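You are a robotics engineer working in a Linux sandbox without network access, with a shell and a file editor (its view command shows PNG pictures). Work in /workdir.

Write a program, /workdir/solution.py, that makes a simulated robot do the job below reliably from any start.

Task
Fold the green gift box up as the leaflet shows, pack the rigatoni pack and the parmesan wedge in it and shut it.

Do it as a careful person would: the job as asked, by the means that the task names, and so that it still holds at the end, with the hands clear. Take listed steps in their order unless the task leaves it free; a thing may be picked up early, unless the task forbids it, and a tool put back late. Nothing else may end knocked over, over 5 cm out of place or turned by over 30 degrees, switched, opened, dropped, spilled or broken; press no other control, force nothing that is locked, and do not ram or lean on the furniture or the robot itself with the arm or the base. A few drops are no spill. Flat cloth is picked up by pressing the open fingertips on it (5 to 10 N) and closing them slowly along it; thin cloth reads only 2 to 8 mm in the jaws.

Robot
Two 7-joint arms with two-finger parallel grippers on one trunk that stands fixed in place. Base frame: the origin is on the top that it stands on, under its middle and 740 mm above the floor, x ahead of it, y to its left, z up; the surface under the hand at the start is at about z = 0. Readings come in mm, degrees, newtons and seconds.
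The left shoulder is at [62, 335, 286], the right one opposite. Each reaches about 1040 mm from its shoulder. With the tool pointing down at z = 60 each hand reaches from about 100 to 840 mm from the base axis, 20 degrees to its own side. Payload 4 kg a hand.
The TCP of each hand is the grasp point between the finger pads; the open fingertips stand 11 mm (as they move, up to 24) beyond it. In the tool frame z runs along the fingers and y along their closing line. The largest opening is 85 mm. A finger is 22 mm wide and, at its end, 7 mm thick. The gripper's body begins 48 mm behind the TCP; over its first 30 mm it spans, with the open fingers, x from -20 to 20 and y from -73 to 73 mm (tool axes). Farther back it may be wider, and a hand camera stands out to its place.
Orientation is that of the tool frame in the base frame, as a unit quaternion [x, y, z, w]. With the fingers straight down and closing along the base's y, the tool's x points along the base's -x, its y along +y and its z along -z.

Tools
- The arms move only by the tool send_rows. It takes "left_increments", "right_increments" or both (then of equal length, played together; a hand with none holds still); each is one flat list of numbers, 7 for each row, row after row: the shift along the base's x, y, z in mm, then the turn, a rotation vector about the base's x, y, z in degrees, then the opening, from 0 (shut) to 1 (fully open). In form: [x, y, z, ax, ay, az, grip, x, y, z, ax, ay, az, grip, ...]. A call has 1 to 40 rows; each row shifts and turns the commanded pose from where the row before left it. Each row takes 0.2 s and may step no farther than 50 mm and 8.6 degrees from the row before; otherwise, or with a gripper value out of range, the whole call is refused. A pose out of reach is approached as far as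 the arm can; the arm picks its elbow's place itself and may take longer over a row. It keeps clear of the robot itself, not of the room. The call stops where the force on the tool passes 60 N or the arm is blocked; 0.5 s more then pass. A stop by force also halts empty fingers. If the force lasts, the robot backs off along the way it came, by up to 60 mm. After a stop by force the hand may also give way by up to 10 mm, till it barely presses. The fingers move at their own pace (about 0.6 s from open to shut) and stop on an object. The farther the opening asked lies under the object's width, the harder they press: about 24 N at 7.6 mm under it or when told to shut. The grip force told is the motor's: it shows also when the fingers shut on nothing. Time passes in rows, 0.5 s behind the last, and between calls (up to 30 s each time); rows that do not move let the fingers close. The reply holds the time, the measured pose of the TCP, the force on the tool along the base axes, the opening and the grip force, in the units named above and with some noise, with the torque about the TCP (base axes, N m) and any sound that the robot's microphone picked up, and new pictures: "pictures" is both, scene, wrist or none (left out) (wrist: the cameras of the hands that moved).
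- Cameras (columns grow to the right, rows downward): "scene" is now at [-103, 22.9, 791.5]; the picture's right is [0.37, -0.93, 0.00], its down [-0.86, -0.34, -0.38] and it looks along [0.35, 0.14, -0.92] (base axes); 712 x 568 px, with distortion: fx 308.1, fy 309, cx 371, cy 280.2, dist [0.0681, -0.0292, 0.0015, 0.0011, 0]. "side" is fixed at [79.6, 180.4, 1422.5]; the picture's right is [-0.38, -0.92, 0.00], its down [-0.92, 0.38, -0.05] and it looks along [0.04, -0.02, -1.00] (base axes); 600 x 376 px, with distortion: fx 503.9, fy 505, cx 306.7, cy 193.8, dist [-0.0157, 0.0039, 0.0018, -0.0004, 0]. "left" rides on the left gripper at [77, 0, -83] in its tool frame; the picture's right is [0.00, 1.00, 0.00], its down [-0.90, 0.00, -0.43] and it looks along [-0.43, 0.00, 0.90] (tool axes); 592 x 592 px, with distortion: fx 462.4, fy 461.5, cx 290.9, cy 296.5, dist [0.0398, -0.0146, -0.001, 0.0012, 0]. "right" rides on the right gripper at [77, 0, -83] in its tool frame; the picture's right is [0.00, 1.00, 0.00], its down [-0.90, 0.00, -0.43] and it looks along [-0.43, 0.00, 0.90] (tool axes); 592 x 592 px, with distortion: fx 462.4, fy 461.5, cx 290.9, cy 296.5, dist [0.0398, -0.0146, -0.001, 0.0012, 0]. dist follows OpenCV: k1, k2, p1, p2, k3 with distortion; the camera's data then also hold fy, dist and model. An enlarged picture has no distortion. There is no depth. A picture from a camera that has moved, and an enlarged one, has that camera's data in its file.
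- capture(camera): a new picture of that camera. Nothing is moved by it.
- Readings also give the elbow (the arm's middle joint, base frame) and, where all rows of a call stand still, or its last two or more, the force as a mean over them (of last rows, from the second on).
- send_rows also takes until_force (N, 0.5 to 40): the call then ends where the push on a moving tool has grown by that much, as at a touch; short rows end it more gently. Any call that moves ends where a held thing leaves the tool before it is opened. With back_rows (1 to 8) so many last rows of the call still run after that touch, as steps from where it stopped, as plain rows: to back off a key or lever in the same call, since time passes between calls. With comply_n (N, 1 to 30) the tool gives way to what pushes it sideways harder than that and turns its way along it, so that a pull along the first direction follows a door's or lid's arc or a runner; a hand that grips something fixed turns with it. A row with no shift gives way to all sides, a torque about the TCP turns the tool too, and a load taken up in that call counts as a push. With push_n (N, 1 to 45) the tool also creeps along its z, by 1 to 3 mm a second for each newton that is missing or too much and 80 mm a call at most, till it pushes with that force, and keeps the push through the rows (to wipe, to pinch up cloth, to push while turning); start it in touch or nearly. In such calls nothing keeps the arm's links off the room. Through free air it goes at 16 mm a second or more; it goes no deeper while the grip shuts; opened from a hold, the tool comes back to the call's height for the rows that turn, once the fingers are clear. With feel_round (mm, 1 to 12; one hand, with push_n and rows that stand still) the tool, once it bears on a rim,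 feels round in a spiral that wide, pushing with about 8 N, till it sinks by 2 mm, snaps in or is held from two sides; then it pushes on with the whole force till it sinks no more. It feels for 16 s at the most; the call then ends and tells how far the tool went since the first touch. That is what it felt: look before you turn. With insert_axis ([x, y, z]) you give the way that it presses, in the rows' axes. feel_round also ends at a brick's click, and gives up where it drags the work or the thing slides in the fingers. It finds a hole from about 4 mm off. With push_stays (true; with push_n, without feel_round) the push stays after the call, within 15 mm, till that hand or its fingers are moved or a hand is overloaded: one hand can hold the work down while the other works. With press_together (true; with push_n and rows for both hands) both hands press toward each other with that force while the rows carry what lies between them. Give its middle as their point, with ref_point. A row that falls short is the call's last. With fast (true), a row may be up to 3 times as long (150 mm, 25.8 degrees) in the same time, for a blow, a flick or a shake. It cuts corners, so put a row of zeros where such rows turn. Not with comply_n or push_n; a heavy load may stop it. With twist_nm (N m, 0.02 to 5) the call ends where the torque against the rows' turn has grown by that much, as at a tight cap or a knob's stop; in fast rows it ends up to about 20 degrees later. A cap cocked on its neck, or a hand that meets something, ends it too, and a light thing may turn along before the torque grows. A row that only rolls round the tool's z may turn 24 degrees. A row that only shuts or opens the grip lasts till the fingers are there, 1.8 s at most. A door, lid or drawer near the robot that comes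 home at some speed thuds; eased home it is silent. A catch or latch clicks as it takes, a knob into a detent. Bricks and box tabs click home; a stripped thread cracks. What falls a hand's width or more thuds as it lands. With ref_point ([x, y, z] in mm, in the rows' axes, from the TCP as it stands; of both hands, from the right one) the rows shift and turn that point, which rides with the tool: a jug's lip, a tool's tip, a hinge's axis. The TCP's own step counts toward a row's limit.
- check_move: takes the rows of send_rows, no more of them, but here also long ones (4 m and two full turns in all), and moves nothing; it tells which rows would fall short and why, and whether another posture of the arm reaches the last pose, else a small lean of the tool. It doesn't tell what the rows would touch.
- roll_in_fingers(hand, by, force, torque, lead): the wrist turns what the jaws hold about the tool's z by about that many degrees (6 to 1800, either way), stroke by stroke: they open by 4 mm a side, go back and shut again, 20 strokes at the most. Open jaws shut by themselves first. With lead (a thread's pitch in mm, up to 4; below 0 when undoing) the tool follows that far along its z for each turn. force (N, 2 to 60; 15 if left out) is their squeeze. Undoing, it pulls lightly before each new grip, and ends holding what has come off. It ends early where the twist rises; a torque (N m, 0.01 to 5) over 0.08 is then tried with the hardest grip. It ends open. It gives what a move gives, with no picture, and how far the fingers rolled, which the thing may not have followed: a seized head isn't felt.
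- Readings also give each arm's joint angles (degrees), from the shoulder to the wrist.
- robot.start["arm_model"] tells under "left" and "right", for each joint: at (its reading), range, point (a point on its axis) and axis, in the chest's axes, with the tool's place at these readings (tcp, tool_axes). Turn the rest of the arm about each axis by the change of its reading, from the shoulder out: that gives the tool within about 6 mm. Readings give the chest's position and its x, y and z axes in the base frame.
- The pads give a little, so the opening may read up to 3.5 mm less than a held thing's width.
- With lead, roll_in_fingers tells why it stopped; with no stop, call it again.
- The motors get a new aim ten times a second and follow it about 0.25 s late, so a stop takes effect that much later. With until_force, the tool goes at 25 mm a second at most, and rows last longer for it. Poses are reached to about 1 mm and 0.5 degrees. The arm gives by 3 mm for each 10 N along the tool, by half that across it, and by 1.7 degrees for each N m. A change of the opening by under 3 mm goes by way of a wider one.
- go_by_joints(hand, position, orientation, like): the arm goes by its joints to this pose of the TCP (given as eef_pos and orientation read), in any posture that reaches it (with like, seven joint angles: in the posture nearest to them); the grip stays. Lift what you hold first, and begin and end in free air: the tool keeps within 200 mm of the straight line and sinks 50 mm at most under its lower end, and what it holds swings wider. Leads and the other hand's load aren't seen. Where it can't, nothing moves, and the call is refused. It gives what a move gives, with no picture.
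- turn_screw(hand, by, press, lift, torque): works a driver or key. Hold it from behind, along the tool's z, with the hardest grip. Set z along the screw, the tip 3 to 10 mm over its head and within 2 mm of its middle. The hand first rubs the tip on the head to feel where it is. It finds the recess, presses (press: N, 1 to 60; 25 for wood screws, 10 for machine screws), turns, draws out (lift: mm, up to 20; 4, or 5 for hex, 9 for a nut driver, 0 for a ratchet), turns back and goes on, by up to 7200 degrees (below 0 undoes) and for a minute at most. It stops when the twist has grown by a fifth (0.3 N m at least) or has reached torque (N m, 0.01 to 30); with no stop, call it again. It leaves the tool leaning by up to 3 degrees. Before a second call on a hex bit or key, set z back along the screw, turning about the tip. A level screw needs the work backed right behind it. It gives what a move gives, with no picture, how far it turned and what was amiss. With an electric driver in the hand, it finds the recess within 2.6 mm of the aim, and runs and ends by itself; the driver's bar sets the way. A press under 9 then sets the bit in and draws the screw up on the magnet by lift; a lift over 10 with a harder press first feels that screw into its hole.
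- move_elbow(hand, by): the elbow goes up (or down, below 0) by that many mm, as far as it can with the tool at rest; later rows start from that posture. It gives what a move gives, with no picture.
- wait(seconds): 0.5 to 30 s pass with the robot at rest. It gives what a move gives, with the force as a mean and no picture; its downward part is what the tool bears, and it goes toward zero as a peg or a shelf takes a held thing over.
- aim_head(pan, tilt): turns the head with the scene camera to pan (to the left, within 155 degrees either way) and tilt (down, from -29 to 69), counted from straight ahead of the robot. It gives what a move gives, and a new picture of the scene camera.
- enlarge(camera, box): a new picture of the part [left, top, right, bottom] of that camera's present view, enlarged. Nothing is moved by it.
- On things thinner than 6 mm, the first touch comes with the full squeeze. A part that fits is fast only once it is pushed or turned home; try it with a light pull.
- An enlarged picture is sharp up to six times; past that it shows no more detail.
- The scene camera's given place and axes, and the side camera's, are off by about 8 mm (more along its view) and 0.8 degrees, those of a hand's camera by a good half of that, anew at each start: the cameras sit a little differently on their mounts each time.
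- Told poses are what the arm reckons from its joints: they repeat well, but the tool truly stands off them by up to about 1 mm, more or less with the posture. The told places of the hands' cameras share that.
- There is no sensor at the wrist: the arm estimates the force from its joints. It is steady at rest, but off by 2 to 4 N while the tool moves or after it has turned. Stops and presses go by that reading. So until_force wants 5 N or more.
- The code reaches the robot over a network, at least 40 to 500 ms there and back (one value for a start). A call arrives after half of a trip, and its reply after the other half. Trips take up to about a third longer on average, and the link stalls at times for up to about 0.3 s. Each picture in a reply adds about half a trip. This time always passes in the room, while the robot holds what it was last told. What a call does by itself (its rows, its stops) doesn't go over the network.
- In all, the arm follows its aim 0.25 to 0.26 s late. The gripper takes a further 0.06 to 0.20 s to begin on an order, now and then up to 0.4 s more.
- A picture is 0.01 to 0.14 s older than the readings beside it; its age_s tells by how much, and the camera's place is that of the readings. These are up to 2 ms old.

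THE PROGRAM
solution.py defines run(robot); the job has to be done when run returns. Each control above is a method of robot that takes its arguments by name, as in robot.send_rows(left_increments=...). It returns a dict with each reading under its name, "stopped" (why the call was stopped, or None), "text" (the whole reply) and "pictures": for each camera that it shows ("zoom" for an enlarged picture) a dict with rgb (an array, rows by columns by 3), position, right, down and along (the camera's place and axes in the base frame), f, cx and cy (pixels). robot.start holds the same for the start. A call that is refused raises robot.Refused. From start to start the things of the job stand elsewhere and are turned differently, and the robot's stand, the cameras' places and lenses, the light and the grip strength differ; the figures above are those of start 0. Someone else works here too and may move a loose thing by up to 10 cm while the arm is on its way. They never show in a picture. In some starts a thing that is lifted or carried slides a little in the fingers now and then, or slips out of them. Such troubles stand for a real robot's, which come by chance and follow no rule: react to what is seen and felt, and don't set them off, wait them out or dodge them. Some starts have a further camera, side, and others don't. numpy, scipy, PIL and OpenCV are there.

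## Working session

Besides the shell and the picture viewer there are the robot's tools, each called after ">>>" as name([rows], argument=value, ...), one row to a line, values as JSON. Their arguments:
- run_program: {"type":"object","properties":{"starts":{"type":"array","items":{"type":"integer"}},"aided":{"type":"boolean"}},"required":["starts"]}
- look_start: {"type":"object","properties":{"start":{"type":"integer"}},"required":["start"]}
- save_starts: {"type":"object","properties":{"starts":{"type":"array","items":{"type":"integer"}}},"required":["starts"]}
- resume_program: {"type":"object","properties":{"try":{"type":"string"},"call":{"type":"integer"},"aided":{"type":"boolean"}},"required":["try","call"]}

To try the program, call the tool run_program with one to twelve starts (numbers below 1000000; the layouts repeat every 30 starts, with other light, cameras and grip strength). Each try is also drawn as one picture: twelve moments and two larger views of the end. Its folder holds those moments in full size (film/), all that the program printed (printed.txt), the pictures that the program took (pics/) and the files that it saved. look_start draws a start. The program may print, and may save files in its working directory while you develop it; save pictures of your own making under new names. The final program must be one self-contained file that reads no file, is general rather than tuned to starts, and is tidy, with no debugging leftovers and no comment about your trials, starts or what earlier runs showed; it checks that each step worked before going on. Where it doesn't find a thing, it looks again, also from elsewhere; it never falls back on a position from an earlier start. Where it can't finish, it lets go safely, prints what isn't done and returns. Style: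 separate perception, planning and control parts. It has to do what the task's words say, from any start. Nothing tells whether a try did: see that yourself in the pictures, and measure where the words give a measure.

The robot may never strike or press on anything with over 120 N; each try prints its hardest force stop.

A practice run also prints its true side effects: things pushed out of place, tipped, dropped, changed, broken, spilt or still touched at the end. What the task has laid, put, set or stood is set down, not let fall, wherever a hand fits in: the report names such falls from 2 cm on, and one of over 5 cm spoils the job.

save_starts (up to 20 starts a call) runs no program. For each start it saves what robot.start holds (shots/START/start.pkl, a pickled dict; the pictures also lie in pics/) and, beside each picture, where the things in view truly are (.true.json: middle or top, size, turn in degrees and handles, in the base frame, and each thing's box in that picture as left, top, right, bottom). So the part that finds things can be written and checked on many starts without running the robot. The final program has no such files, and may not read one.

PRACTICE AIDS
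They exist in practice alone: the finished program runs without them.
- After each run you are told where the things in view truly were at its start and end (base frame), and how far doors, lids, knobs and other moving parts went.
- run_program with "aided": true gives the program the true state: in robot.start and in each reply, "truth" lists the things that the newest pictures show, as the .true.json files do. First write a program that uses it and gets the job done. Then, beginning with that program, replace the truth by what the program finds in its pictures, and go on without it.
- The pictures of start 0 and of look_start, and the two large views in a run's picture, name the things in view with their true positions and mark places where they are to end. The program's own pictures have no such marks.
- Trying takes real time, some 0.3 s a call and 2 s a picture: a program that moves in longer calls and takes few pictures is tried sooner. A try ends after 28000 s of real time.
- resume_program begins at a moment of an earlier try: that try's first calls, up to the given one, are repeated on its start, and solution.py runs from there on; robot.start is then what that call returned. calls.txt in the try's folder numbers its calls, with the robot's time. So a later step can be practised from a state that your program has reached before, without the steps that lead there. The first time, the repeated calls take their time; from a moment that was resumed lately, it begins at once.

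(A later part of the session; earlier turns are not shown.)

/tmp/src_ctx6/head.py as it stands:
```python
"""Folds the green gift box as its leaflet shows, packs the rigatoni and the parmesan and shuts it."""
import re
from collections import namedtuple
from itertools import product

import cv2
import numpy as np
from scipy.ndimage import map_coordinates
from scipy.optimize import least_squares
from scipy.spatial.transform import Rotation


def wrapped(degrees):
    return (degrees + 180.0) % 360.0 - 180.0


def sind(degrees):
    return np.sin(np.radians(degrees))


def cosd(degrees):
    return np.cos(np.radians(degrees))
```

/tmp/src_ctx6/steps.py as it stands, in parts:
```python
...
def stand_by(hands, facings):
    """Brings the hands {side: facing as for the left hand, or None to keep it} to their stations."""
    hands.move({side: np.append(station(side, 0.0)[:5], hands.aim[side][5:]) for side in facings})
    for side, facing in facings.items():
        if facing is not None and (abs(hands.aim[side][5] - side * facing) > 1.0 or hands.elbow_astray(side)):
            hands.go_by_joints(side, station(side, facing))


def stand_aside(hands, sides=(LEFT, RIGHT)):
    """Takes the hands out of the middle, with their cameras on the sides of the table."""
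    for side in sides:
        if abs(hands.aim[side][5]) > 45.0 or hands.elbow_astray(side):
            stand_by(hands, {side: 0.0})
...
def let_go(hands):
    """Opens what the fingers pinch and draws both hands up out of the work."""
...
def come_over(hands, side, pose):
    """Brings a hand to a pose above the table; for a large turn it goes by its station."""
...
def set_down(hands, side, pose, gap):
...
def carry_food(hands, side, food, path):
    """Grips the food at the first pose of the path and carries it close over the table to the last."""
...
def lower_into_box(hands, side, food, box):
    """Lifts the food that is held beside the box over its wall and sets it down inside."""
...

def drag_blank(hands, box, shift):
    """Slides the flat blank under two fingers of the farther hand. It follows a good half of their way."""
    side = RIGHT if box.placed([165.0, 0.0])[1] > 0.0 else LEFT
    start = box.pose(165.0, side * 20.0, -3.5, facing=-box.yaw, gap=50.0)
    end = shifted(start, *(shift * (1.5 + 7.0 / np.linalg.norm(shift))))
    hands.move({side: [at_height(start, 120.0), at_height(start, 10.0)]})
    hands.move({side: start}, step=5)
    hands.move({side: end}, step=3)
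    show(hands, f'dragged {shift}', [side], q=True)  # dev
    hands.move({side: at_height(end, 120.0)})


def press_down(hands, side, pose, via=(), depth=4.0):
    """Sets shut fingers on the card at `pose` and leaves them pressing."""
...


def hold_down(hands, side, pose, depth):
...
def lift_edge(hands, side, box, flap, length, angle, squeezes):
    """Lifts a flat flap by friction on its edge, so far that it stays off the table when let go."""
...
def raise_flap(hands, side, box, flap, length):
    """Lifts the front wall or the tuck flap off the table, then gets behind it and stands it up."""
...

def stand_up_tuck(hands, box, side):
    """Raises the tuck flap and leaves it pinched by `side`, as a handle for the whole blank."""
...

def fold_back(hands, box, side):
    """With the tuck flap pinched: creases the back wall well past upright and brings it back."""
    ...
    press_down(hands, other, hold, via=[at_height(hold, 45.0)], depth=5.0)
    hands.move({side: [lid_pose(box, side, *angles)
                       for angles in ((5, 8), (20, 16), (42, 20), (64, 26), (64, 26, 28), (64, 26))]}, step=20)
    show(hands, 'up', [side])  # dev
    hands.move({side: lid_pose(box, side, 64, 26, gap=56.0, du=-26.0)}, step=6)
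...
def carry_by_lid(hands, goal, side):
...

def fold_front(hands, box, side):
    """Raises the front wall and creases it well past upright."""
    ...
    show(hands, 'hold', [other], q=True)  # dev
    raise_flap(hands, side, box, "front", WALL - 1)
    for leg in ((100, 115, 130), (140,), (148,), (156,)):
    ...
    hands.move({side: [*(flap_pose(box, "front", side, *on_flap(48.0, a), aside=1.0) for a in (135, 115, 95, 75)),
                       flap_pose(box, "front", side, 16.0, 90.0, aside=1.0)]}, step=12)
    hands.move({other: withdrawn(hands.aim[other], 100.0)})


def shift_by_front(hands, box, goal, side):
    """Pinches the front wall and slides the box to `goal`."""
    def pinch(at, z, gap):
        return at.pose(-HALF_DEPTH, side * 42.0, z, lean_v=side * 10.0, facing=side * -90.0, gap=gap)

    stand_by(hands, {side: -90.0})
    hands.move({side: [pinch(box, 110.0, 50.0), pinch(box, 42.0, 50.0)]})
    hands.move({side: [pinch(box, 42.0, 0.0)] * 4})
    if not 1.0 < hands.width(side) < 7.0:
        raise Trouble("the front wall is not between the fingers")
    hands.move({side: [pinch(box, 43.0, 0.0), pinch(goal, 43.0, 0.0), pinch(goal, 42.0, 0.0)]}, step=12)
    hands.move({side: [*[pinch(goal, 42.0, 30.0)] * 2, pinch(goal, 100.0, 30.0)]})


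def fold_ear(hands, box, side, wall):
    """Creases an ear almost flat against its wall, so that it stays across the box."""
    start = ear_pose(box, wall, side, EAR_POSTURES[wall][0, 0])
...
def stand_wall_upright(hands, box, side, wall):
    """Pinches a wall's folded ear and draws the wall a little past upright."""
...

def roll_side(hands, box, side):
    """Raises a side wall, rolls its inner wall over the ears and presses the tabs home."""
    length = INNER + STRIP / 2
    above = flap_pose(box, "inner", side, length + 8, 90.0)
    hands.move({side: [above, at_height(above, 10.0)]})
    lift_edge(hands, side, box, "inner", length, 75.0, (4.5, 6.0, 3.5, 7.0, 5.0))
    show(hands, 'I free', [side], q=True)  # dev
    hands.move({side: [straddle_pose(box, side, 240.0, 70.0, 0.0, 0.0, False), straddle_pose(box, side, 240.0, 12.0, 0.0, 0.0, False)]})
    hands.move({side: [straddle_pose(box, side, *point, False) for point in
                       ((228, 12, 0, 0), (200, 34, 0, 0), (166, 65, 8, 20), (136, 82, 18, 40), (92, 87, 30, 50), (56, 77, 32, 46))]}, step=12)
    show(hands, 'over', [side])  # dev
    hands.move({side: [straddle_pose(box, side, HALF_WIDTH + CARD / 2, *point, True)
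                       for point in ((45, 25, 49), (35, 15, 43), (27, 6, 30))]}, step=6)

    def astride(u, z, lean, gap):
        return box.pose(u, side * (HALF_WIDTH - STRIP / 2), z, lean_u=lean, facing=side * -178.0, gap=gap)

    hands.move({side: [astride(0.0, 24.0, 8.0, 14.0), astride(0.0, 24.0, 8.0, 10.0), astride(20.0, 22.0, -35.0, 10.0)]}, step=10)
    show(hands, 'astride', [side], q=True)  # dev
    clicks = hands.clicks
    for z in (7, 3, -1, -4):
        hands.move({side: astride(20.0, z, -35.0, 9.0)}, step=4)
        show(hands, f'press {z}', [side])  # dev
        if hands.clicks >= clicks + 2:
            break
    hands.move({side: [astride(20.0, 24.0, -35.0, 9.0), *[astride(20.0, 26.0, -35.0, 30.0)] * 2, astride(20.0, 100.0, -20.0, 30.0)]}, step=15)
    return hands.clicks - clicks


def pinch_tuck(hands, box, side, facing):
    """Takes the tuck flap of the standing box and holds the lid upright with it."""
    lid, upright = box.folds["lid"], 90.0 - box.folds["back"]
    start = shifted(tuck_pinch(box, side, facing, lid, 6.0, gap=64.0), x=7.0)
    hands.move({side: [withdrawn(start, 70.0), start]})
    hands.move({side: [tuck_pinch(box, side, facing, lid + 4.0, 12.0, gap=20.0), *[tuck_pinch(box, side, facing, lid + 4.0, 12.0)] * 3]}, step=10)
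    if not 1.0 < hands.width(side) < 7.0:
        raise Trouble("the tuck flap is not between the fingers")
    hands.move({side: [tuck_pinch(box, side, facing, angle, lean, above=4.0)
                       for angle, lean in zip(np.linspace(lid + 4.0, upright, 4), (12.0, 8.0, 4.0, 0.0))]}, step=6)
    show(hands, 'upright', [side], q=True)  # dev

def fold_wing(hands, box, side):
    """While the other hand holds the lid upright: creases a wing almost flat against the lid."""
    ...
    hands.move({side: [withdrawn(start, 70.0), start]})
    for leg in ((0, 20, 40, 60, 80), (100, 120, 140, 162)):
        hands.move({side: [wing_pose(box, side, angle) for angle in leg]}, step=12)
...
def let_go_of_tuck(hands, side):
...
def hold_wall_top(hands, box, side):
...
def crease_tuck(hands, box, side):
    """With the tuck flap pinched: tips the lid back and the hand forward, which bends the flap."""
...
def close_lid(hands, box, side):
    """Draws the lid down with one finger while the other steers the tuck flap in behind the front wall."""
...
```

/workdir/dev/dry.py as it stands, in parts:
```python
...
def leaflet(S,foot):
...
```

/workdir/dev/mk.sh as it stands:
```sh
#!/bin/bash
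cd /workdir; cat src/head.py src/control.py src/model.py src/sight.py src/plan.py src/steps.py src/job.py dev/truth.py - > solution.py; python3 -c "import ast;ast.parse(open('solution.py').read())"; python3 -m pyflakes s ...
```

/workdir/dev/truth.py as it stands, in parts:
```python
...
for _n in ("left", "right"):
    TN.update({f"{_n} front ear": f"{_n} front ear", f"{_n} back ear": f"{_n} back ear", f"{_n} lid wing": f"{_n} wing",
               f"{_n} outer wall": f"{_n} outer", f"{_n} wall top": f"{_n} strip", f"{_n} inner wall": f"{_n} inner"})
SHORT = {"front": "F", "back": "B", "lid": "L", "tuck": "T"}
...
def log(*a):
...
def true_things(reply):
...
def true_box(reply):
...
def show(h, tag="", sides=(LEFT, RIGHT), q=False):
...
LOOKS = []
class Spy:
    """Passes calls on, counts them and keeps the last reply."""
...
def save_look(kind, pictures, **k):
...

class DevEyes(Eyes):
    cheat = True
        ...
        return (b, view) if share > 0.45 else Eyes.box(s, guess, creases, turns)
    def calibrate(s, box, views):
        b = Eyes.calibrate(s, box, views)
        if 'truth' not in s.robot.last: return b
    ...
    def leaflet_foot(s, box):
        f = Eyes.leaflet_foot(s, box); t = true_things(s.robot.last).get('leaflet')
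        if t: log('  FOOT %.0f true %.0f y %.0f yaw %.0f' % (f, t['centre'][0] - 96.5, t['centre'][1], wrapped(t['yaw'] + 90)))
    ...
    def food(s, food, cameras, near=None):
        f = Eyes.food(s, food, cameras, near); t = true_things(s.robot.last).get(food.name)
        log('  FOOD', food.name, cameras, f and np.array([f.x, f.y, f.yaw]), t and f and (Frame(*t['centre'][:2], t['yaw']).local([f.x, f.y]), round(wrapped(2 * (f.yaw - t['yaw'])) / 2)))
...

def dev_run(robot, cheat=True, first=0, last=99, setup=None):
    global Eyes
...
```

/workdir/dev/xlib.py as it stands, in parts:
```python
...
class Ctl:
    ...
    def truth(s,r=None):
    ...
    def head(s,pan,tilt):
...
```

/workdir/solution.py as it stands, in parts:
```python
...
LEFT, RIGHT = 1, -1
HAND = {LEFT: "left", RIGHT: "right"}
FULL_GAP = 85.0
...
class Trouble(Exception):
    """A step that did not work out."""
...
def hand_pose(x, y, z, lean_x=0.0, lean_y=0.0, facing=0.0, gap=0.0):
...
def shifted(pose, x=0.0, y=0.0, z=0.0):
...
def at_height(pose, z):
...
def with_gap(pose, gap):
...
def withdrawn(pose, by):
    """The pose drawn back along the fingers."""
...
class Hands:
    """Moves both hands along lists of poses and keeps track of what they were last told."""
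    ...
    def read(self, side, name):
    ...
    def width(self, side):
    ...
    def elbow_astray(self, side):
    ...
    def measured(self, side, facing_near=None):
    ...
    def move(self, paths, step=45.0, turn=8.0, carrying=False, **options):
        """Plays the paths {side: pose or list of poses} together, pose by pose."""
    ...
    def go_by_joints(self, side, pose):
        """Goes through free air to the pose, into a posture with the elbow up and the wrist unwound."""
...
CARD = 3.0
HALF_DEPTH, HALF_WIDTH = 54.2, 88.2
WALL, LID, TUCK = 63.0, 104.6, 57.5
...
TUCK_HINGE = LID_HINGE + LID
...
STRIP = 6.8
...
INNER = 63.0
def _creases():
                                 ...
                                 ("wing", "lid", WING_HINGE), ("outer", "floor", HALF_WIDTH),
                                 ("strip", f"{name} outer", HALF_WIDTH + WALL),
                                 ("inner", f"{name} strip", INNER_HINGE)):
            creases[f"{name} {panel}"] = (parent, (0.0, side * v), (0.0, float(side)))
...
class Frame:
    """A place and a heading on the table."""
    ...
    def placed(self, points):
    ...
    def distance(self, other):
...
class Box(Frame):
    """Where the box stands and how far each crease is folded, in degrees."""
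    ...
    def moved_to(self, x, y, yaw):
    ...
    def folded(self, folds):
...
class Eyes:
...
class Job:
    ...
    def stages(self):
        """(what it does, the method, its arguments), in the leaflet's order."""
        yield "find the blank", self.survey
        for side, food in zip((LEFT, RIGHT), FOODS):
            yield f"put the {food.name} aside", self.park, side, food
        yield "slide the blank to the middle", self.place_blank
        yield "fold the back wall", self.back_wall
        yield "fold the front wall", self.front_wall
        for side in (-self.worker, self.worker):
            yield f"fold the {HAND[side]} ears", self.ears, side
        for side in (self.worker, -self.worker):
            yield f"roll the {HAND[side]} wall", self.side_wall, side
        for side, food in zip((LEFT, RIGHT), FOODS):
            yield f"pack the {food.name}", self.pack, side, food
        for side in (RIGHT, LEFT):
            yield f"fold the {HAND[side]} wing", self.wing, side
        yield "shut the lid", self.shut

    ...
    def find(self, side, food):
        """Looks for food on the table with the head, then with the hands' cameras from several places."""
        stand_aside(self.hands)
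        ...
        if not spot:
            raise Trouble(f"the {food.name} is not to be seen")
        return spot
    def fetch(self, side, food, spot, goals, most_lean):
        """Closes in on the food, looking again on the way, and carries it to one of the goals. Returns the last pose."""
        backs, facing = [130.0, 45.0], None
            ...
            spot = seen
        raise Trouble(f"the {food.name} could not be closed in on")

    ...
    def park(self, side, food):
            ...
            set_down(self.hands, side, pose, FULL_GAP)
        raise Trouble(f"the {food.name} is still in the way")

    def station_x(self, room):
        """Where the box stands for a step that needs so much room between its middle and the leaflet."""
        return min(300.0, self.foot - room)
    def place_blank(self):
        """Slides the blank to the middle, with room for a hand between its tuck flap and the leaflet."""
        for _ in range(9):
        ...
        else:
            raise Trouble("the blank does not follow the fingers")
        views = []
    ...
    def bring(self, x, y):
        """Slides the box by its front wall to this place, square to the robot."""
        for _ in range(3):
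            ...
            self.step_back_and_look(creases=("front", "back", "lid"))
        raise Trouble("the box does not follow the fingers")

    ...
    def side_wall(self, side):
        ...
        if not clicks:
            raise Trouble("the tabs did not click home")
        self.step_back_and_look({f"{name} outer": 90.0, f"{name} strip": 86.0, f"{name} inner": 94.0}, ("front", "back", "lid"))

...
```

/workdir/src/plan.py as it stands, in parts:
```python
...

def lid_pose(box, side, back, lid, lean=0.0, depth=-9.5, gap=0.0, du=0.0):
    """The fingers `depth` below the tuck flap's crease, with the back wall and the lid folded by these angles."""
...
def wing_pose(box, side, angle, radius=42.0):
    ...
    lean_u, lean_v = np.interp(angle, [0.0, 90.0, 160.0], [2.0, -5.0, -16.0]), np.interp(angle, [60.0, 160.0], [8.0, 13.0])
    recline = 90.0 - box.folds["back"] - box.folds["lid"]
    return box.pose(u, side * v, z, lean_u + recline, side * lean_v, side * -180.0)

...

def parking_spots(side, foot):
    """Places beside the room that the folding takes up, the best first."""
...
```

```bash
cd /workdir; python3 - <<'E'
def sub(path, old, new):
    s=open(path).read(); assert s.count(old)==1,(path,s.count(old),old[:60]); open(path,'w').write(s.replace(old,new))
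sub('src/plan.py','''    recline = 90.0 - box.folds["back"] - box.folds["lid"]
    return box.pose(u, side * v, z, lean_u + recline, side * lean_v, side * -180.0)''','''    return box.pose(u, side * v, z, lean_u, side * lean_v, side * -180.0)''')
S='src/steps.py'
sub(S,'''    for side, facing in facings.items():
        if facing is not None and (abs(hands.aim[side][5] - side * facing) > 1.0 or hands.elbow_astray(side)):
            hands.go_by_joints(side, station(side, facing))
''','''    for side, facing in facings.items():
        if facing is None:
            continue
        if hands.elbow_astray(side):
            hands.raise_elbow(side)
            show(hands, 'elbow', [side], q=True)  # dev
        if abs(hands.aim[side][5] - side * facing) > 1.0 or hands.elbow_astray(side):
            hands.go_by_joints(side, station(side, facing))
''')
s=open(S).read()
a=s.index('def drag_blank'); b=s.index('def press_down')
s=s[:a]+'''def drag_blank(hands, box, shift):
    """Slides the flat blank under two fingers."""
    side, start, end = drag_poses(box, shift)
    hands.move({side: [withdrawn(start, 120.0), withdrawn(start, 14.0)]})
    hands.move({side: start}, step=5)
    hands.move({side: end}, step=3)
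    show(hands, f'dragged {shift}', [side], q=True)  # dev
    hands.move({side: withdrawn(end, 120.0)})


'''+s[b:]
a=s.index('def stand_up_tuck'); b=s.index('def fold_back')
s=s[:a]+'''def hold_lid_down(hands, box, side):
    stand_by(hands, {-side: -150.0, side: 90.0})
    hold_down(hands, side, box.pose(160.0, side * 32.0, 0.0, lean_v=side * 21.0, facing=side * 90.0), 8.0)


def stand_up_tuck(hands, box, side):
    """While the other hand holds the lid down: raises the tuck flap so far that it stays up."""
    above = flap_pose(box, "tuck", side, TUCK + 8, 120.0)
    hands.move({side: [box.pose(TUCK_HINGE + 40, side * 130.0, 200.0, facing=side * -150.0, gap=FULL_GAP), above,
                       at_height(above, 10.0)]})
    raise_flap(hands, side, box, "tuck", TUCK)
    hands.move({side: [flap_pose(box, "tuck", side, *on_flap(40.0, a), aside=1.0) for a in (100, 112)]}, step=8)
    hands.move({side: [flap_pose(box, "tuck", side, *point, aside=1.0) for point in ((10.0, 45.0), (25.0, 75.0))]}, step=15)
    show(hands, 'tuck up', [side])  # dev


def take_by_tuck(hands, box, side):
    """Pinches the raised tuck flap, as a handle for the whole blank, and takes the other hand off the lid."""
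    def pinch(**details):
        return lid_pose(box, side, box.folds["back"], box.folds["lid"], **details)

    other = -side
    hands.move({side: [pinch(depth=-75.0, gap=70.0, du=20.0), pinch(depth=-28.0, gap=70.0, du=15.0)]})
    hands.move({side: [pinch(depth=-28.0, gap=20.0), pinch(gap=16.0), *[pinch()] * 3]}, step=8)
    show(hands, 'pinched')  # dev
    if not 1.0 < hands.width(side) < 7.0:
        raise Trouble("the tuck flap is not between the fingers")
    hands.move({other: [withdrawn(hands.aim[other], 30.0), hand_pose(215.0, other * 105.0, 50.0, facing=other * 60.0)]})


'''+s[b:]
sub_old='''    hands.move({side: [lid_pose(box, side, *angles)
                       for angles in ((5, 8), (20, 16), (42, 20), (64, 26), (64, 26, 28), (64, 26))]}, step=20)
'''
assert sub_old in s
s=s.replace(sub_old,'''    rise = [angles for angles in ((5, 8), (20, 16), (42, 20)) if angles[0] > box.folds["back"]]
    hands.move({side: [lid_pose(box, side, *angles) for angles in (*rise, (64, 26), (64, 26, 28), (64, 26))]}, step=20)
''')
a=s.index('def fold_front'); b=s.index('    raise_flap(hands, side, box, "front"')
s=s[:a]+'''def hold_floor_from_behind(hands, box, side):
    """The other hand goes ahead to the front wall's edge; this one then reaches past it and presses on the floor."""
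    other = -side
    stand_by(hands, {other: -120.0, side: -150.0})
    above = flap_pose(box, "front", other, WALL + 8, 200.0)
    hands.move({other: [box.pose(-40.0, other * 30.0, 265.0, facing=other * -120.0, gap=FULL_GAP), above, at_height(above, 10.0)]})
    hold = box.pose(22.0, side * 30.0, 0.0, lean_u=-3.0, lean_v=side * 25.0, facing=other * 168.0)
    press_down(hands, side, hold, depth=11.0, via=[box.pose(20.0, side * 200.0, 170.0, facing=other * 150.0), withdrawn(hold, 110.0)])
    show(hands, 'hold', [side], q=True)  # dev


def fold_front(hands, box, side):
    """While the other hand holds the floor down: raises the front wall and creases it well past upright."""
'''+s[b:]
s=s.replace('''                       flap_pose(box, "front", side, 16.0, 90.0, aside=1.0)]}, step=12)
    hands.move({other: withdrawn(hands.aim[other], 100.0)})
''','''                       flap_pose(box, "front", side, 16.0, 90.0, aside=1.0)]}, step=12)
''')
a=s.index('def shift_by_front'); b=s.index('def fold_ear')
s=s[:a]+'''def shift_by_front(hands, box, goal, side):
    """Pinches the front wall and slides the box to `goal`."""
    def pinch(at, z, gap):
        u = box.spot("front", -HALF_DEPTH - 52.0, 0.0)[0]
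        return at.pose(u, side * 42.0, z, lean_v=side * 10.0, facing=side * -90.0, gap=gap)

    stand_by(hands, {side: -90.0})
    hands.move({side: [pinch(box, 110.0, 36.0), pinch(box, 46.0, 36.0)]})
    hands.move({side: [pinch(box, 46.0, 0.0)] * 3})
    if not 1.0 < hands.width(side) < 7.0:
        raise Trouble("the front wall is not between the fingers")
    hands.move({side: [pinch(box, 47.0, 0.0), pinch(goal, 47.0, 0.0), pinch(goal, 46.0, 0.0)]}, step=12)
    hands.move({side: [*[pinch(goal, 46.0, 26.0)] * 2, pinch(goal, 100.0, 26.0)]})


'''+s[b:]
a=s.index('def roll_side'); b=s.index('def pinch_tuck')
s=s[:a]+'''def roll_side(hands, box, side):
    """Raises a side wall and rolls its inner wall over the ears. The fingers stay astride of the roll."""
    length = INNER + STRIP / 2
    if max(box.folds[f"{HAND[side]} {panel}"] for panel in ("outer", "inner")) < 12.0:
        above = flap_pose(box, "inner", side, length + 8, 90.0)
        hands.move({side: [above, at_height(above, 10.0)]})
        lift_edge(hands, side, box, "inner", length, 75.0, (4.5, 6.0, 3.5, 7.0, 5.0))
        show(hands, 'I free', [side], q=True)  # dev
    hands.move({side: [straddle_pose(box, side, 240.0, z, 0.0, 0.0, False) for z in (70.0, 12.0)]})
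    sweep = (228, 12, 0, 0), (200, 34, 0, 0), (166, 65, 8, 20), (136, 82, 18, 40), (92, 87, 30, 50), (56, 77, 32, 46)
    hands.move({side: [straddle_pose(box, side, *point, False) for point in sweep]}, step=12)
    show(hands, 'over', [side])  # dev
    hands.move({side: [straddle_pose(box, side, HALF_WIDTH + CARD / 2, *point, True)
                       for point in ((45, 25, 49), (35, 15, 43), (27, 6, 30))]}, step=6)
    hands.move({side: [roll_pose(box, side, *point) for point in ((0, 24, 8, 14), (0, 24, 8, 10), (20, 22, -35, 10))]}, step=10)
    show(hands, 'astride', [side], q=True)  # dev


def draw_back_upright(hands, box, side):
    """Hooks a finger behind the tuck flap and draws it forward. A leaning back wall holds its ears too high for the roll."""
    over = tuck_end_hook(box, side, 15.0, 35.0)
    hands.move({side: [at_height(hands.aim[side], over[2]), over, tuck_end_hook(box, side, 15.0, -14.0)]})
    hands.move({side: tuck_end_hook(box.folded({"back": 90.0}), side, -14.0, -20.0)}, step=10)
    show(hands, 'hooked', [side], q=True)  # dev


def press_tabs(hands, box, side):
    """Presses the roll down with the palm till the tabs click home, and lets go of it. Returns the clicks heard."""
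    before = hands.clicks
    for z in (7, 3, -1, -4, 20, 3, -4, 20, 3, -6):
        hands.move({side: roll_pose(box, side, 20.0, z, -35.0, 9.0)}, step=4)
        show(hands, f'press {z}', [side])  # dev
        if hands.clicks >= before + 2:
            break
    leaving = (24, -35, 9), (26, -35, 30), (26, -35, 30), (100, -20, 30)
    hands.move({side: [roll_pose(box, side, 20.0, *point) for point in leaving]}, step=15)
    return hands.clicks - before


'''+s[b:]
s=s.replace('''    for leg in ((0, 20, 40, 60, 80), (100, 120, 140, 162)):''','''    for leg in ((0, 20, 40, 60, 80), (100, 120, 140, 162)):''')
open(S,'w').write(s)
sub('src/plan.py','''def lid_pose(box''','''def roll_pose(box, side, u, z, lean, gap):
    """Fingers on both faces of a rolled side wall."""
    return box.pose(u, side * (HALF_WIDTH - STRIP / 2), z, lean_u=lean, facing=side * -178.0, gap=gap)


def lid_pose(box''')
E
cat > src/job.py <<'E'
# ---------------------------------------------------------------------------------------------
# The job: stages, each of which looks, acts and checks
# ---------------------------------------------------------------------------------------------
# A stage's `states` are the folds that it may leave behind when it breaks off.
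Stage = namedtuple("Stage", "name method arguments states", defaults=((), ({},)))
ATTEMPTS = 4


def states(creases, *rows):
    return [dict(zip(creases, row)) for row in rows]


class Job:
    def __init__(self, robot):
        self.hands, self.eyes = Hands(robot), Eyes(robot)
        self.troubles = Trouble, robot.Refused
        self.box = self.view = self.foot = None
        self.worker = LEFT

    def stages(self):
        """The stages in the leaflet's order."""
        yield Stage("find the blank", self.survey)
        for side, food in zip((LEFT, RIGHT), FOODS):
            yield Stage(f"put the {food.name} aside", self.park, (side, food))
        yield Stage("slide the blank to the middle", self.place_blank)
        yield Stage("fold the back wall", self.back_wall, (), states(
            ("back", "lid", "tuck"), (0, 0, 5), (0, 0, 57), (15, 8, 40), (35, 5, 15), (60, -5, 5), (84, -20, 5)))
        yield Stage("fold the front wall", self.front_wall, (), states(("front",), (5,), (40,), (85,)))
        for side in (-self.worker, self.worker):
            yield Stage(f"fold the {HAND[side]} ears", self.ears, (side,))
        yield Stage("stand the walls upright", self.walls_upright, (self.worker,))
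        for side in (self.worker, -self.worker):
            yield Stage(f"roll the {HAND[side]} wall", self.side_wall, (side,), states(
                [f"{HAND[side]} {panel}" for panel in ("outer", "strip", "inner")],
                (0, 0, 0), (0, 6, 22), (25, 12, 25), (45, 15, 35), (50, 30, 65), (90, 80, 100)))
        for side, food in zip((LEFT, RIGHT), FOODS):
            yield Stage(f"pack the {food.name}", self.pack, (side, food))
        for side in (RIGHT, LEFT):
            yield Stage(f"fold the {HAND[side]} wing", self.wing, (side,), states(("lid",), (-16,)))
        yield Stage("crease the tuck flap", self.tuck, (), states(("lid",), (-20,)))
        yield Stage("shut the lid", self.shut, (), states(("lid",), (-20,), (10,), (40,), (70,)))

    def attempt(self, stage):
        """Runs a stage, again after letting go and looking if it breaks off. Tells whether it was done."""
        for again in range(ATTEMPTS):
            try:
                if again:
                    self.recover(stage)
                stage.method(*stage.arguments)
                return True
            except self.troubles as trouble:
                print(f"{stage.name}: {trouble}")
                show(self.hands, f'TROUBLE {trouble}', q=True)  # dev
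        return False

    def recover(self, stage):
        let_go(self.hands)
        stand_aside(self.hands)
        if self.box:
            self.box, self.view = self.eyes.box([self.box.folded(folds) for folds in stage.states], list(stage.states[0]))

    def leave(self):
        with suppress(*self.troubles):
            let_go(self.hands)

    def look(self, expected=None, creases=()):
        self.box, self.view = self.eyes.box([self.box.folded(expected or {})], creases)

    def step_back_and_look(self, expected=None, creases=()):
        stand_by(self.hands, {LEFT: None, RIGHT: None})
        self.look(expected, creases)

    def look_while_held(self):
        """Makes sure that the holding hand found the box where it was seen before."""
        before = self.box
        self.look()
        if self.box.distance(before) > 10.0 or abs(self.box.yaw - before.yaw) > 5.0:
            raise Trouble("the box has moved")

    def raised(self, panel):
        """How far a panel is folded, by its cut edge in the last picture; 0 where that does not stand up."""
        box, share = scan_rims(self.view, self.box, {panel: np.arange(24.0, 131.0, 2.0)})
        log('  RIM', panel, box.folds[panel], round(share, 2))  # dev
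        if share < 0.25:
            return 0.0
        self.box = box
        return box.folds[panel]

    def survey(self):
        stand_aside(self.hands)
        view = self.eyes.view("scene")
        self.box, self.view = self.eyes.box([search_box(view, Box(200.0, 0.0, 0.0), np.arange(-180.0, 180.0, 4.0))])
        self.foot = self.eyes.leaflet_foot(self.box)

    def find(self, side, food):
        """Looks for food on the table with the head, then with the hands' cameras from several places."""
        stand_aside(self.hands)
        cameras = HAND[side], "scene", HAND[-side]
        spot = self.eyes.food(food, cameras)
        for x, y, facing in ((260.0, 300.0, -60.0), (360.0, 180.0, 0.0), (300.0, 220.0, -120.0)):
            if spot:
                break
            self.hands.move({side: hand_pose(x, side * y, 250.0, facing=side * facing, gap=FULL_GAP) for side in HAND})
            spot = self.eyes.food(food, cameras)
            stand_aside(self.hands)
        if not spot:
            raise Trouble(f"the {food.name} is not to be seen")
        return spot

    def fetch(self, side, food, spot, goals, most_lean):
        """Closes in on the food, looking again on the way, and carries it to one of the goals. Returns the last pose."""
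        backs, facing = [130.0, 45.0], None
        for _ in range(7):
            path = plan_carry(side, food, spot, goals, most_lean, self.foot, facing)
            if path is None:
                break
            if abs(path[0][5] - self.hands.aim[side][5]) > 20.0:
                backs = [130.0, 45.0]
            if not backs:
                carry_food(self.hands, side, food, path)
                return path[-1]
            come_over(self.hands, side, withdrawn(with_gap(path[0], FULL_GAP), backs.pop(0)))
            seen, facing = self.eyes.food(food, [HAND[side]], near=spot), path[0][5]
            if not seen:
                break
            if seen.distance(spot) > 25.0:
                backs = [130.0, 45.0]
            spot = seen
        raise Trouble(f"the {food.name} could not be closed in on")

    def packable(self, side, food, spot):
        goals = [beside_box(side, Frame(self.station_x(85.0), 0.0, 0.0))]
        return plan_carry(side, food, spot, goals, 20.0, self.foot) is not None

    def park(self, side, food):
        """Leaves the food clear of the folding, where it can be picked up for packing. Returns where it lies."""
        for _ in range(4):
            spot = self.find(side, food)
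            if not in_the_way(food, spot) and self.packable(side, food, spot):
                return spot
            pose = self.fetch(side, food, spot, parking_spots(side, self.foot), 40.0)
            set_down(self.hands, side, pose, FULL_GAP)
        raise Trouble(f"the {food.name} is still in the way")

    def station_x(self, room):
        """Where the box stands for a step that needs so much room between its middle and the leaflet."""
        return min(300.0, self.foot - room)

    def place_blank(self):
        """Slides the blank to the middle, with room for a hand between its tuck flap and the leaflet."""
        for _ in range(9):
            stand_aside(self.hands)
            self.look()
            shift = blank_shift(self.box, self.foot)
            if -8.0 < shift[0] < 16.0 and abs(shift[1]) < 22.0:
                break
            shift *= min(1.0, 100.0 / np.linalg.norm(shift))
            drag_blank(self.hands, self.box, shift)
            self.box = self.box.moved_to(self.box.x + shift[0], self.box.y + shift[1], self.box.yaw)
        else:
            raise Trouble("the blank does not follow the fingers")
        views = []
        for poses in calibration_poses(self.box):
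            self.hands.move(poses)
            views += [self.eyes.view(name) for name in HAND.values()]
        stand_aside(self.hands)
        self.box = self.eyes.calibrate(self.box, views)
        self.foot = self.eyes.leaflet_foot(self.box)
        self.worker = LEFT if self.box.yaw > 0.0 else RIGHT

    def back_wall(self):
        hands, side = self.hands, self.worker
        if sum(self.box.folds[panel] for panel in ("back", "lid", "tuck")) < 40.0:
            self.box = self.box.folded({"back": 0.0, "lid": 0.0})
            hold_lid_down(hands, self.box, -side)
            self.look_while_held()
            stand_up_tuck(hands, self.box, side)
        else:
            stand_by(hands, {side: -90.0, -side: 90.0})
        take_by_tuck(hands, self.box, side)
        self.box = self.box.moved_to(min(self.foot, 430.0) - 255.0, side * 85.0, 0.0)
        hands.move({side: shifted(lid_pose(self.box, side, self.box.folds["back"], self.box.folds["lid"]), z=1.8)}, step=10, turn=2)
        self.look({"tuck": 90.0 - self.box.folds["back"] - self.box.folds["lid"]})
        fold_back(hands, self.box, side)
        self.box = self.box.moved_to(self.station_x(85.0), side * 55.0, 0.0)
        carry_by_lid(hands, self.box, side)
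        self.step_back_and_look({"back": 85.0, "lid": -19.0, "tuck": 6.0} | both("back ear", -13.0), ("back", "lid", "tuck"))
        if self.box.folds["back"] < 74.0:
            raise Trouble("the back wall does not stand")

    def front_wall(self):
        hands, side = self.hands, self.worker
        hold_floor_from_behind(hands, self.box, -side)
        fold_front(hands, self.box, side)
        hands.move({-side: withdrawn(hands.aim[-side], 100.0)})
        self.step_back_and_look({"front": 88.0} | both("front ear", -14.0), ("back", "lid"))
        if self.raised("front") < 74.0:
            raise Trouble("the front wall does not stand")

    def bring(self, x, y):
        """Slides the box by its front wall to this place, square to the robot."""
        for _ in range(3):
            if abs(self.box.x - x) < 8.0 and abs(self.box.y - y) < 12.0 and abs(self.box.yaw) < 3.5:
                return
            goal = self.box.moved_to(x, y, 0.0)
            shift_by_front(self.hands, self.box, goal, LEFT if y > self.box.y else RIGHT)
            self.box = goal
            self.step_back_and_look(creases=("lid",))
            self.raised("front")
        raise Trouble("the box does not follow the fingers")

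    def hold_for_ears(self, side):
        self.bring(self.station_x(100.0), -side * 55.0)
        stand_by(self.hands, {side: -180.0, -side: -180.0})
        hold_down(self.hands, -side, self.box.pose(0.0, -side * HALF_WIDTH, 0.0, facing=side * 180.0, gap=FULL_GAP), 9.0)
        self.look_while_held()

    def ears(self, side):
        ears = {-1: f"{HAND[side]} front ear", 1: f"{HAND[side]} back ear"}
        todo = [wall for wall, ear in ears.items() if self.raised(ear) < 76.0]
        self.hold_for_ears(side)
        for wall in todo:
            fold_ear(self.hands, self.box, side, wall)
        self.hands.move({-side: at_height(self.hands.aim[-side], 100.0)})
        self.step_back_and_look({ear: 87.0 for ear in ears.values()}, ("back", "lid"))
        self.raised("front")
        if min(self.raised(ear) for ear in ears.values()) < 72.0:
            raise Trouble("an ear does not stay across the box")

    def walls_upright(self, side):
        self.hold_for_ears(side)
        for wall in (-1, 1):
            stand_wall_upright(self.hands, self.box, side, wall)
        self.hands.move({-side: at_height(self.hands.aim[-side], 100.0)})
        self.step_back_and_look({"back": 85.0, "front": 88.0}, ("back", "lid"))
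        if min(self.raised("front"), self.box.folds["back"]) < 79.0:
            raise Trouble("the walls still lean out")

    def side_wall(self, side):
        hands, name = self.hands, HAND[side]
        self.bring(self.station_x(75.0), -side * 60.0)
        stand_by(hands, {side: -90.0, -side: 90.0})
        hold_down(hands, -side, self.box.pose(-2.0, -side * 42.0, 0.0, lean_v=-side * 10.0, facing=-side * 90.0, gap=10.0), 9.0)
        self.look_while_held()
        roll_side(hands, self.box, side)
        draw_back_upright(hands, self.box, -side)
        clicks = press_tabs(hands, self.box, side)
        hands.move({-side: [tuck_end_hook(self.box, -side, 10.0, -14.0), tuck_end_hook(self.box, -side, 10.0, 35.0)]}, step=15)
        if not clicks:
            raise Trouble("the tabs did not click home")
        self.step_back_and_look({f"{name} outer": 90.0, f"{name} strip": 80.0, f"{name} inner": 100.0, "back": 89.0}, ("lid",))

    def pack(self, side, food):
        if food_in_box(self.view, food, self.box):
            return
        self.bring(self.station_x(85.0), 0.0)
        spot = self.find(side, food)
        if not self.packable(side, food, spot):
            spot = self.park(side, food)
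        self.fetch(side, food, spot, [beside_box(side, self.box)], 20.0)
        self.look()
        lower_into_box(self.hands, side, food, self.box)
        self.step_back_and_look(creases=("lid",))
        if not food_in_box(self.view, food, self.box):
            raise Trouble(f"the {food.name} is not to be seen in the box")

    def wing(self, side):
        hands, wing = self.hands, f"{HAND[side]} wing"
        self.bring(self.station_x(85.0), 0.0)
        stand_by(hands, {-side: 90.0, side: -180.0})
        pinch_tuck(hands, self.box, -side, 90.0)
        self.look({"lid": -8.0})
        self.box = lid_held_at(self.box, hands.measured(-side))
        fold_wing(hands, self.box, side)
        let_go_of_tuck(hands, -side)
        self.step_back_and_look({wing: 95.0, "lid": -15.0}, ("lid",))
        if self.raised(wing) < 84.0:
            raise Trouble("the wing does not stay across the lid")

    def hold_for_lid(self, side):
        self.bring(self.station_x(85.0), 0.0)
        stand_by(self.hands, {side: -90.0, -side: 90.0})
        hold_wall_top(self.hands, self.box, -side)
        self.look_while_held()

    def tuck(self):
        hands, side = self.hands, RIGHT
        self.hold_for_lid(side)
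        pinch_tuck(hands, self.box, side, -90.0)
        crease_tuck(hands, self.box, side)
        hands.move({-side: withdrawn(hands.aim[-side], 100.0)})
        self.step_back_and_look({"lid": -20.0, "tuck": 54.0})
        self.box, share = scan_rims(self.view, self.box, {"lid": np.arange(-36.0, 1.0, 2.0), "tuck": np.arange(0.0, 91.0, 3.0)})
        log('  RIM lid', self.box.folds['lid'], 'tuck', self.box.folds['tuck'], round(share, 2))  # dev
        if self.box.folds["tuck"] < 35.0:
            raise Trouble("the tuck flap does not stay bent")

    def shut(self):
        hands, side = self.hands, RIGHT
        self.hold_for_lid(side)
        close_lid(hands, self.box, side)
        hands.move({-side: withdrawn(hands.aim[-side], 100.0)})
        self.step_back_and_look({"lid": 90.0, "tuck": 90.0})


def run(robot):
    job = Job(robot)
    for stage in job.stages():
        if not job.attempt(stage):
            print(f"Not done: {stage.name}, and what comes after it.")
            break
    else:
        print("The box is folded, packed and shut.")
    job.leave()
E
python3 - <<'E'
def sub(path, old, new):
    s=open(path).read(); assert s.count(old)==1,(path,s.count(old),old[:60]); open(path,'w').write(s.replace(old,new))
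import os; os.chdir('/workdir')
sub('src/head.py','from itertools import product','from contextlib import suppress\nfrom itertools import product')
sub('src/plan.py','def parking_spots','''def beside_box(side, box):
    return Frame(*box.placed([1.0, side * 185.0]), box.yaw + 90.0)


def parking_spots''')
s=open('dev/truth.py').read()
a=s.index('class DevEyes'); b=s.index('    def calibrate(s, box')
s=s[:a]+'''RealEyes, RealJob = Eyes, Job


class DevEyes(Eyes):
    cheat = False
    def close_up(s, *boxes):
        view = RealEyes.close_up(s, *boxes); s.shot = s.robot.last; return view
    def box(s, guesses, creases=()):
        try: b, view = RealEyes.box(s, guesses, creases)
        except Trouble: b = view = None
        r = s.shot; guess = guesses[0]
        if 'truth' in r and 'green gift box' in true_things(r):
            t = true_box(r)
            if b: log('  LOOK', len(LOOKS), 'call', s.robot.n, 'true %.1f %.1f %.1f' % (t.x, t.y, t.yaw), 'err %.1f %.1f %.1f share %.2f' % (b.x - t.x, b.y - t.y, b.yaw - t.yaw, fit_box([view], b, s.reaches[-1:])[1]), *(f'{SHORT[c]} {b.folds[c]:.0f}/{t.folds[c]:.0f}' for c in creases))
        else:
            t = b or guess
            if b: log('  LOOK', len(LOOKS), 'call', s.robot.n, 'seen %.1f %.1f %.1f' % (t.x, t.y, t.yaw), *(f'{SHORT[c]} {b.folds[c]:.0f}' for c in creases))
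        save_look('box', [('scene', dict(r['pictures']['zoom']))], guess=(guess.x, guess.y, guess.yaw, guess.folds), true=(t.x, t.y, t.yaw, t.folds), errors=dict(s.errors), creases=creases, truth=r.get('truth'))
        if b is None: raise Trouble('the box is not to be seen')
        return (Box(t.x, t.y, t.yaw, t.folds) if s.cheat else b), view
'''+s[b:]
s=s.replace('b = Eyes.calibrate','b = RealEyes.calibrate').replace('f = Eyes.leaflet_foot','f = RealEyes.leaflet_foot').replace('f = Eyes.food','f = RealEyes.food')
a=s.index('def dev_run')
s=s[:a]+'''def dev_run(robot, cheat=False, first=0, last=99, setup=None, attempts=2):
    global Eyes, ATTEMPTS
    robot = Spy(robot); DevEyes.cheat = cheat; Eyes = DevEyes; ATTEMPTS = attempts
    job = Job(robot)
    if setup: setup(job)
    for i, stage in enumerate(job.stages()):
        if not first <= i <= last: continue
        log('==', i, stage.name, 'call', robot.n)
        pickle.dump(dict(box=job.box and (job.box.x, job.box.y, job.box.yaw, job.box.folds), foot=job.foot, worker=job.worker, errors=dict(job.eyes.errors), call=robot.n), open(f'state{i:02d}.pkl', 'wb'))
        try: done = job.attempt(stage)
        except Exception as e: log(traceback.format_exc()); print(repr(e)[:200]); done = False
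        if not done: print('FAILED', i, stage.name, 'call', robot.n); log('FAILED'); break
    else: print('done', robot.n); log('DONE')
    job.leave()
'''
open('dev/truth.py','w').write(s)
E
dev/mk.sh <<'E'
def run(robot):
    dev_run(robot)
E
sed -i 's/^def run(robot):\n    job/X/' solution.py; grep -n "def run" solution.py; cat dev/layouts.py; python3 dev/layouts.py
```

```text
1533:def run(robot):
1670:def run(robot):
import json,glob,numpy as np
def layout(n):
    T={}
    for f in sorted(glob.glob(f'/workdir/shots/{n}/pics/*.true.json')):
        for t in json.load(open(f))['things']: T[t['name']]=t
    w=lambda a:(a+180)%360-180
    g=lambda k,o=0:(T[k]['centre'][0],T[k]['centre'][1],w(T[k]['yaw']+o)) if k in T else (np.nan,)*3
    return dict(box=g('green gift box',90),rig=g('rigatoni pack'),parm=g('parmesan wedge'),leaf=g('leaflet',90))
if __name__=='__main__':
    for n in range(30):
        L=layout(n); b=L['box']; r=L['rig']; p=L['parm']; l=L['leaf']
        T=(b[0]+277.6*np.cos(np.radians(b[2])),b[1]+277.6*np.sin(np.radians(b[2])))
        print(n,'box %d %d %d'%b,'T %d %d'%T,'| rig %.0f %.0f %.0f'%r,'d%.0f'%np.hypot(r[0]-62,r[1]-335),'| parm %.0f %.0f %.0f'%p,'d%.0f'%np.hypot(p[0]-62,p[1]+335),'| leaf %.0f %.0f %.0f'%(l[0]-96.5,l[1],l[2]))
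0 box 137 143 -29 T 379 8 | rig 251 497 -178 d249 | parm 159 -188 -145 d176 | leaf 404 77 3
1 box 120 131 -10 T 393 82 | rig 305 305 -30 d245 | parm 346 -131 -43 d350 | leaf 410 148 2
2 box 78 164 22 T 335 267 | rig 286 429 54 d243 | parm 264 -80 -147 d325 | leaf 404 176 0
3 box 109 151 -5 T 385 126 | rig 300 367 -123 d240 | parm 379 -241 117 d331 | leaf 406 109 3
4 box 136 -31 0 T 413 -31 | rig 317 268 -164 d264 | parm 370 -218 100 d329 | leaf 424 35 2
5 box 108 -162 14 T 377 -94 | rig 198 126 94 d249 | parm 285 -415 -40 d237 | leaf 406 -150 7
6 box 67 163 -32 T 302 15 | rig 323 267 166 d270 | parm 299 -153 -101 d299 | leaf 416 99 3
7 box 80 157 -1 T 357 152 | rig 180 429 73 d151 | parm 362 -162 -107 d346 | leaf 422 221 -1
8 box 38 162 -11 T 310 109 | rig 193 416 119 d154 | parm 143 -113 -157 d236 | leaf 370 205 2
9 box 107 -149 4 T 383 -129 | rig 154 175 -40 d185 | parm 382 -307 172 d321 | leaf 412 30 -3
10 box 47 159 5 T 323 183 | rig 186 439 18 d162 | parm 281 -80 -31 d336 | leaf 376 143 2
11 box 126 158 28 T 371 288 | rig 398 475 -42 d364 | parm 177 -127 35 d238 | leaf 408 92 -8
12 box 128 131 -18 T 392 45 | rig 298 370 -100 d239 | parm 367 -130 98 d367 | leaf 408 181 1
13 box 123 89 3 T 400 103 | rig 312 318 -93 d251 | parm 240 -366 -131 d181 | leaf 408 54 2
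14 box 102 167 -36 T 326 3 | rig 324 333 -68 d262 | parm 221 -122 177 d266 | leaf 410 81 7
15 box 145 161 -35 T 372 1 | rig 391 250 -79 d340 | parm 159 -95 110 d259 | leaf 414 -94 -2
16 box 136 -46 -7 T 411 -79 | rig 283 262 167 d233 | parm 338 -267 -98 d284 | leaf 434 18 1
17 box 103 -149 6 T 379 -119 | rig 184 210 -173 d175 | parm 286 -342 -35 d224 | leaf 410 0 5
18 box 110 -117 2 T 387 -107 | rig 177 226 -142 d158 | parm 292 -472 -169 d268 | leaf 422 -194 -2
19 box 141 154 -25 T 392 36 | rig 230 464 98 d212 | parm 148 -103 -172 d247 | leaf 434 205 1
20 box 35 166 27 T 282 292 | rig 206 456 115 d188 | parm 304 -52 -62 d372 | leaf 376 250 1
21 box 152 156 31 T 389 298 | rig 409 495 40 d382 | parm 381 -88 97 d403 | leaf 430 166 -1
22 box 135 137 -18 T 399 51 | rig 195 451 -147 d176 | parm 144 -143 147 d209 | leaf 436 152 0
23 box 62 170 16 T 328 246 | rig 354 444 5 d312 | parm 312 -145 -100 d314 | leaf 424 135 -1
24 box 48 167 32 T 283 314 | rig 318 478 77 d293 | parm 306 -4 88 d411 | leaf 372 176 5
25 box 118 -140 14 T 387 -72 | rig 265 148 104 d276 | parm 322 -323 74 d260 | leaf 418 -27 -2
26 box 65 -173 4 T 341 -153 | rig 395 155 17 d379 | parm 262 -402 26 d211 | leaf 408 -201 5
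27 box 152 -148 34 T 382 7 | rig 256 202 121 d235 | parm 401 -357 -98 d340 | leaf 420 34 3
28 box 91 -164 14 T 360 -96 | rig 400 57 -6 d438 | parm 254 -401 -39 d203 | leaf 434 -246 1
29 box 100 176 8 T 374 214 | rig 367 356 12 d306 | parm 275 -83 1 d330 | leaf 420 63 2
```

```bash
cd /workdir; python3 -m pyflakes solution.py
```

```text
python3.13: No module named pyflakes
```

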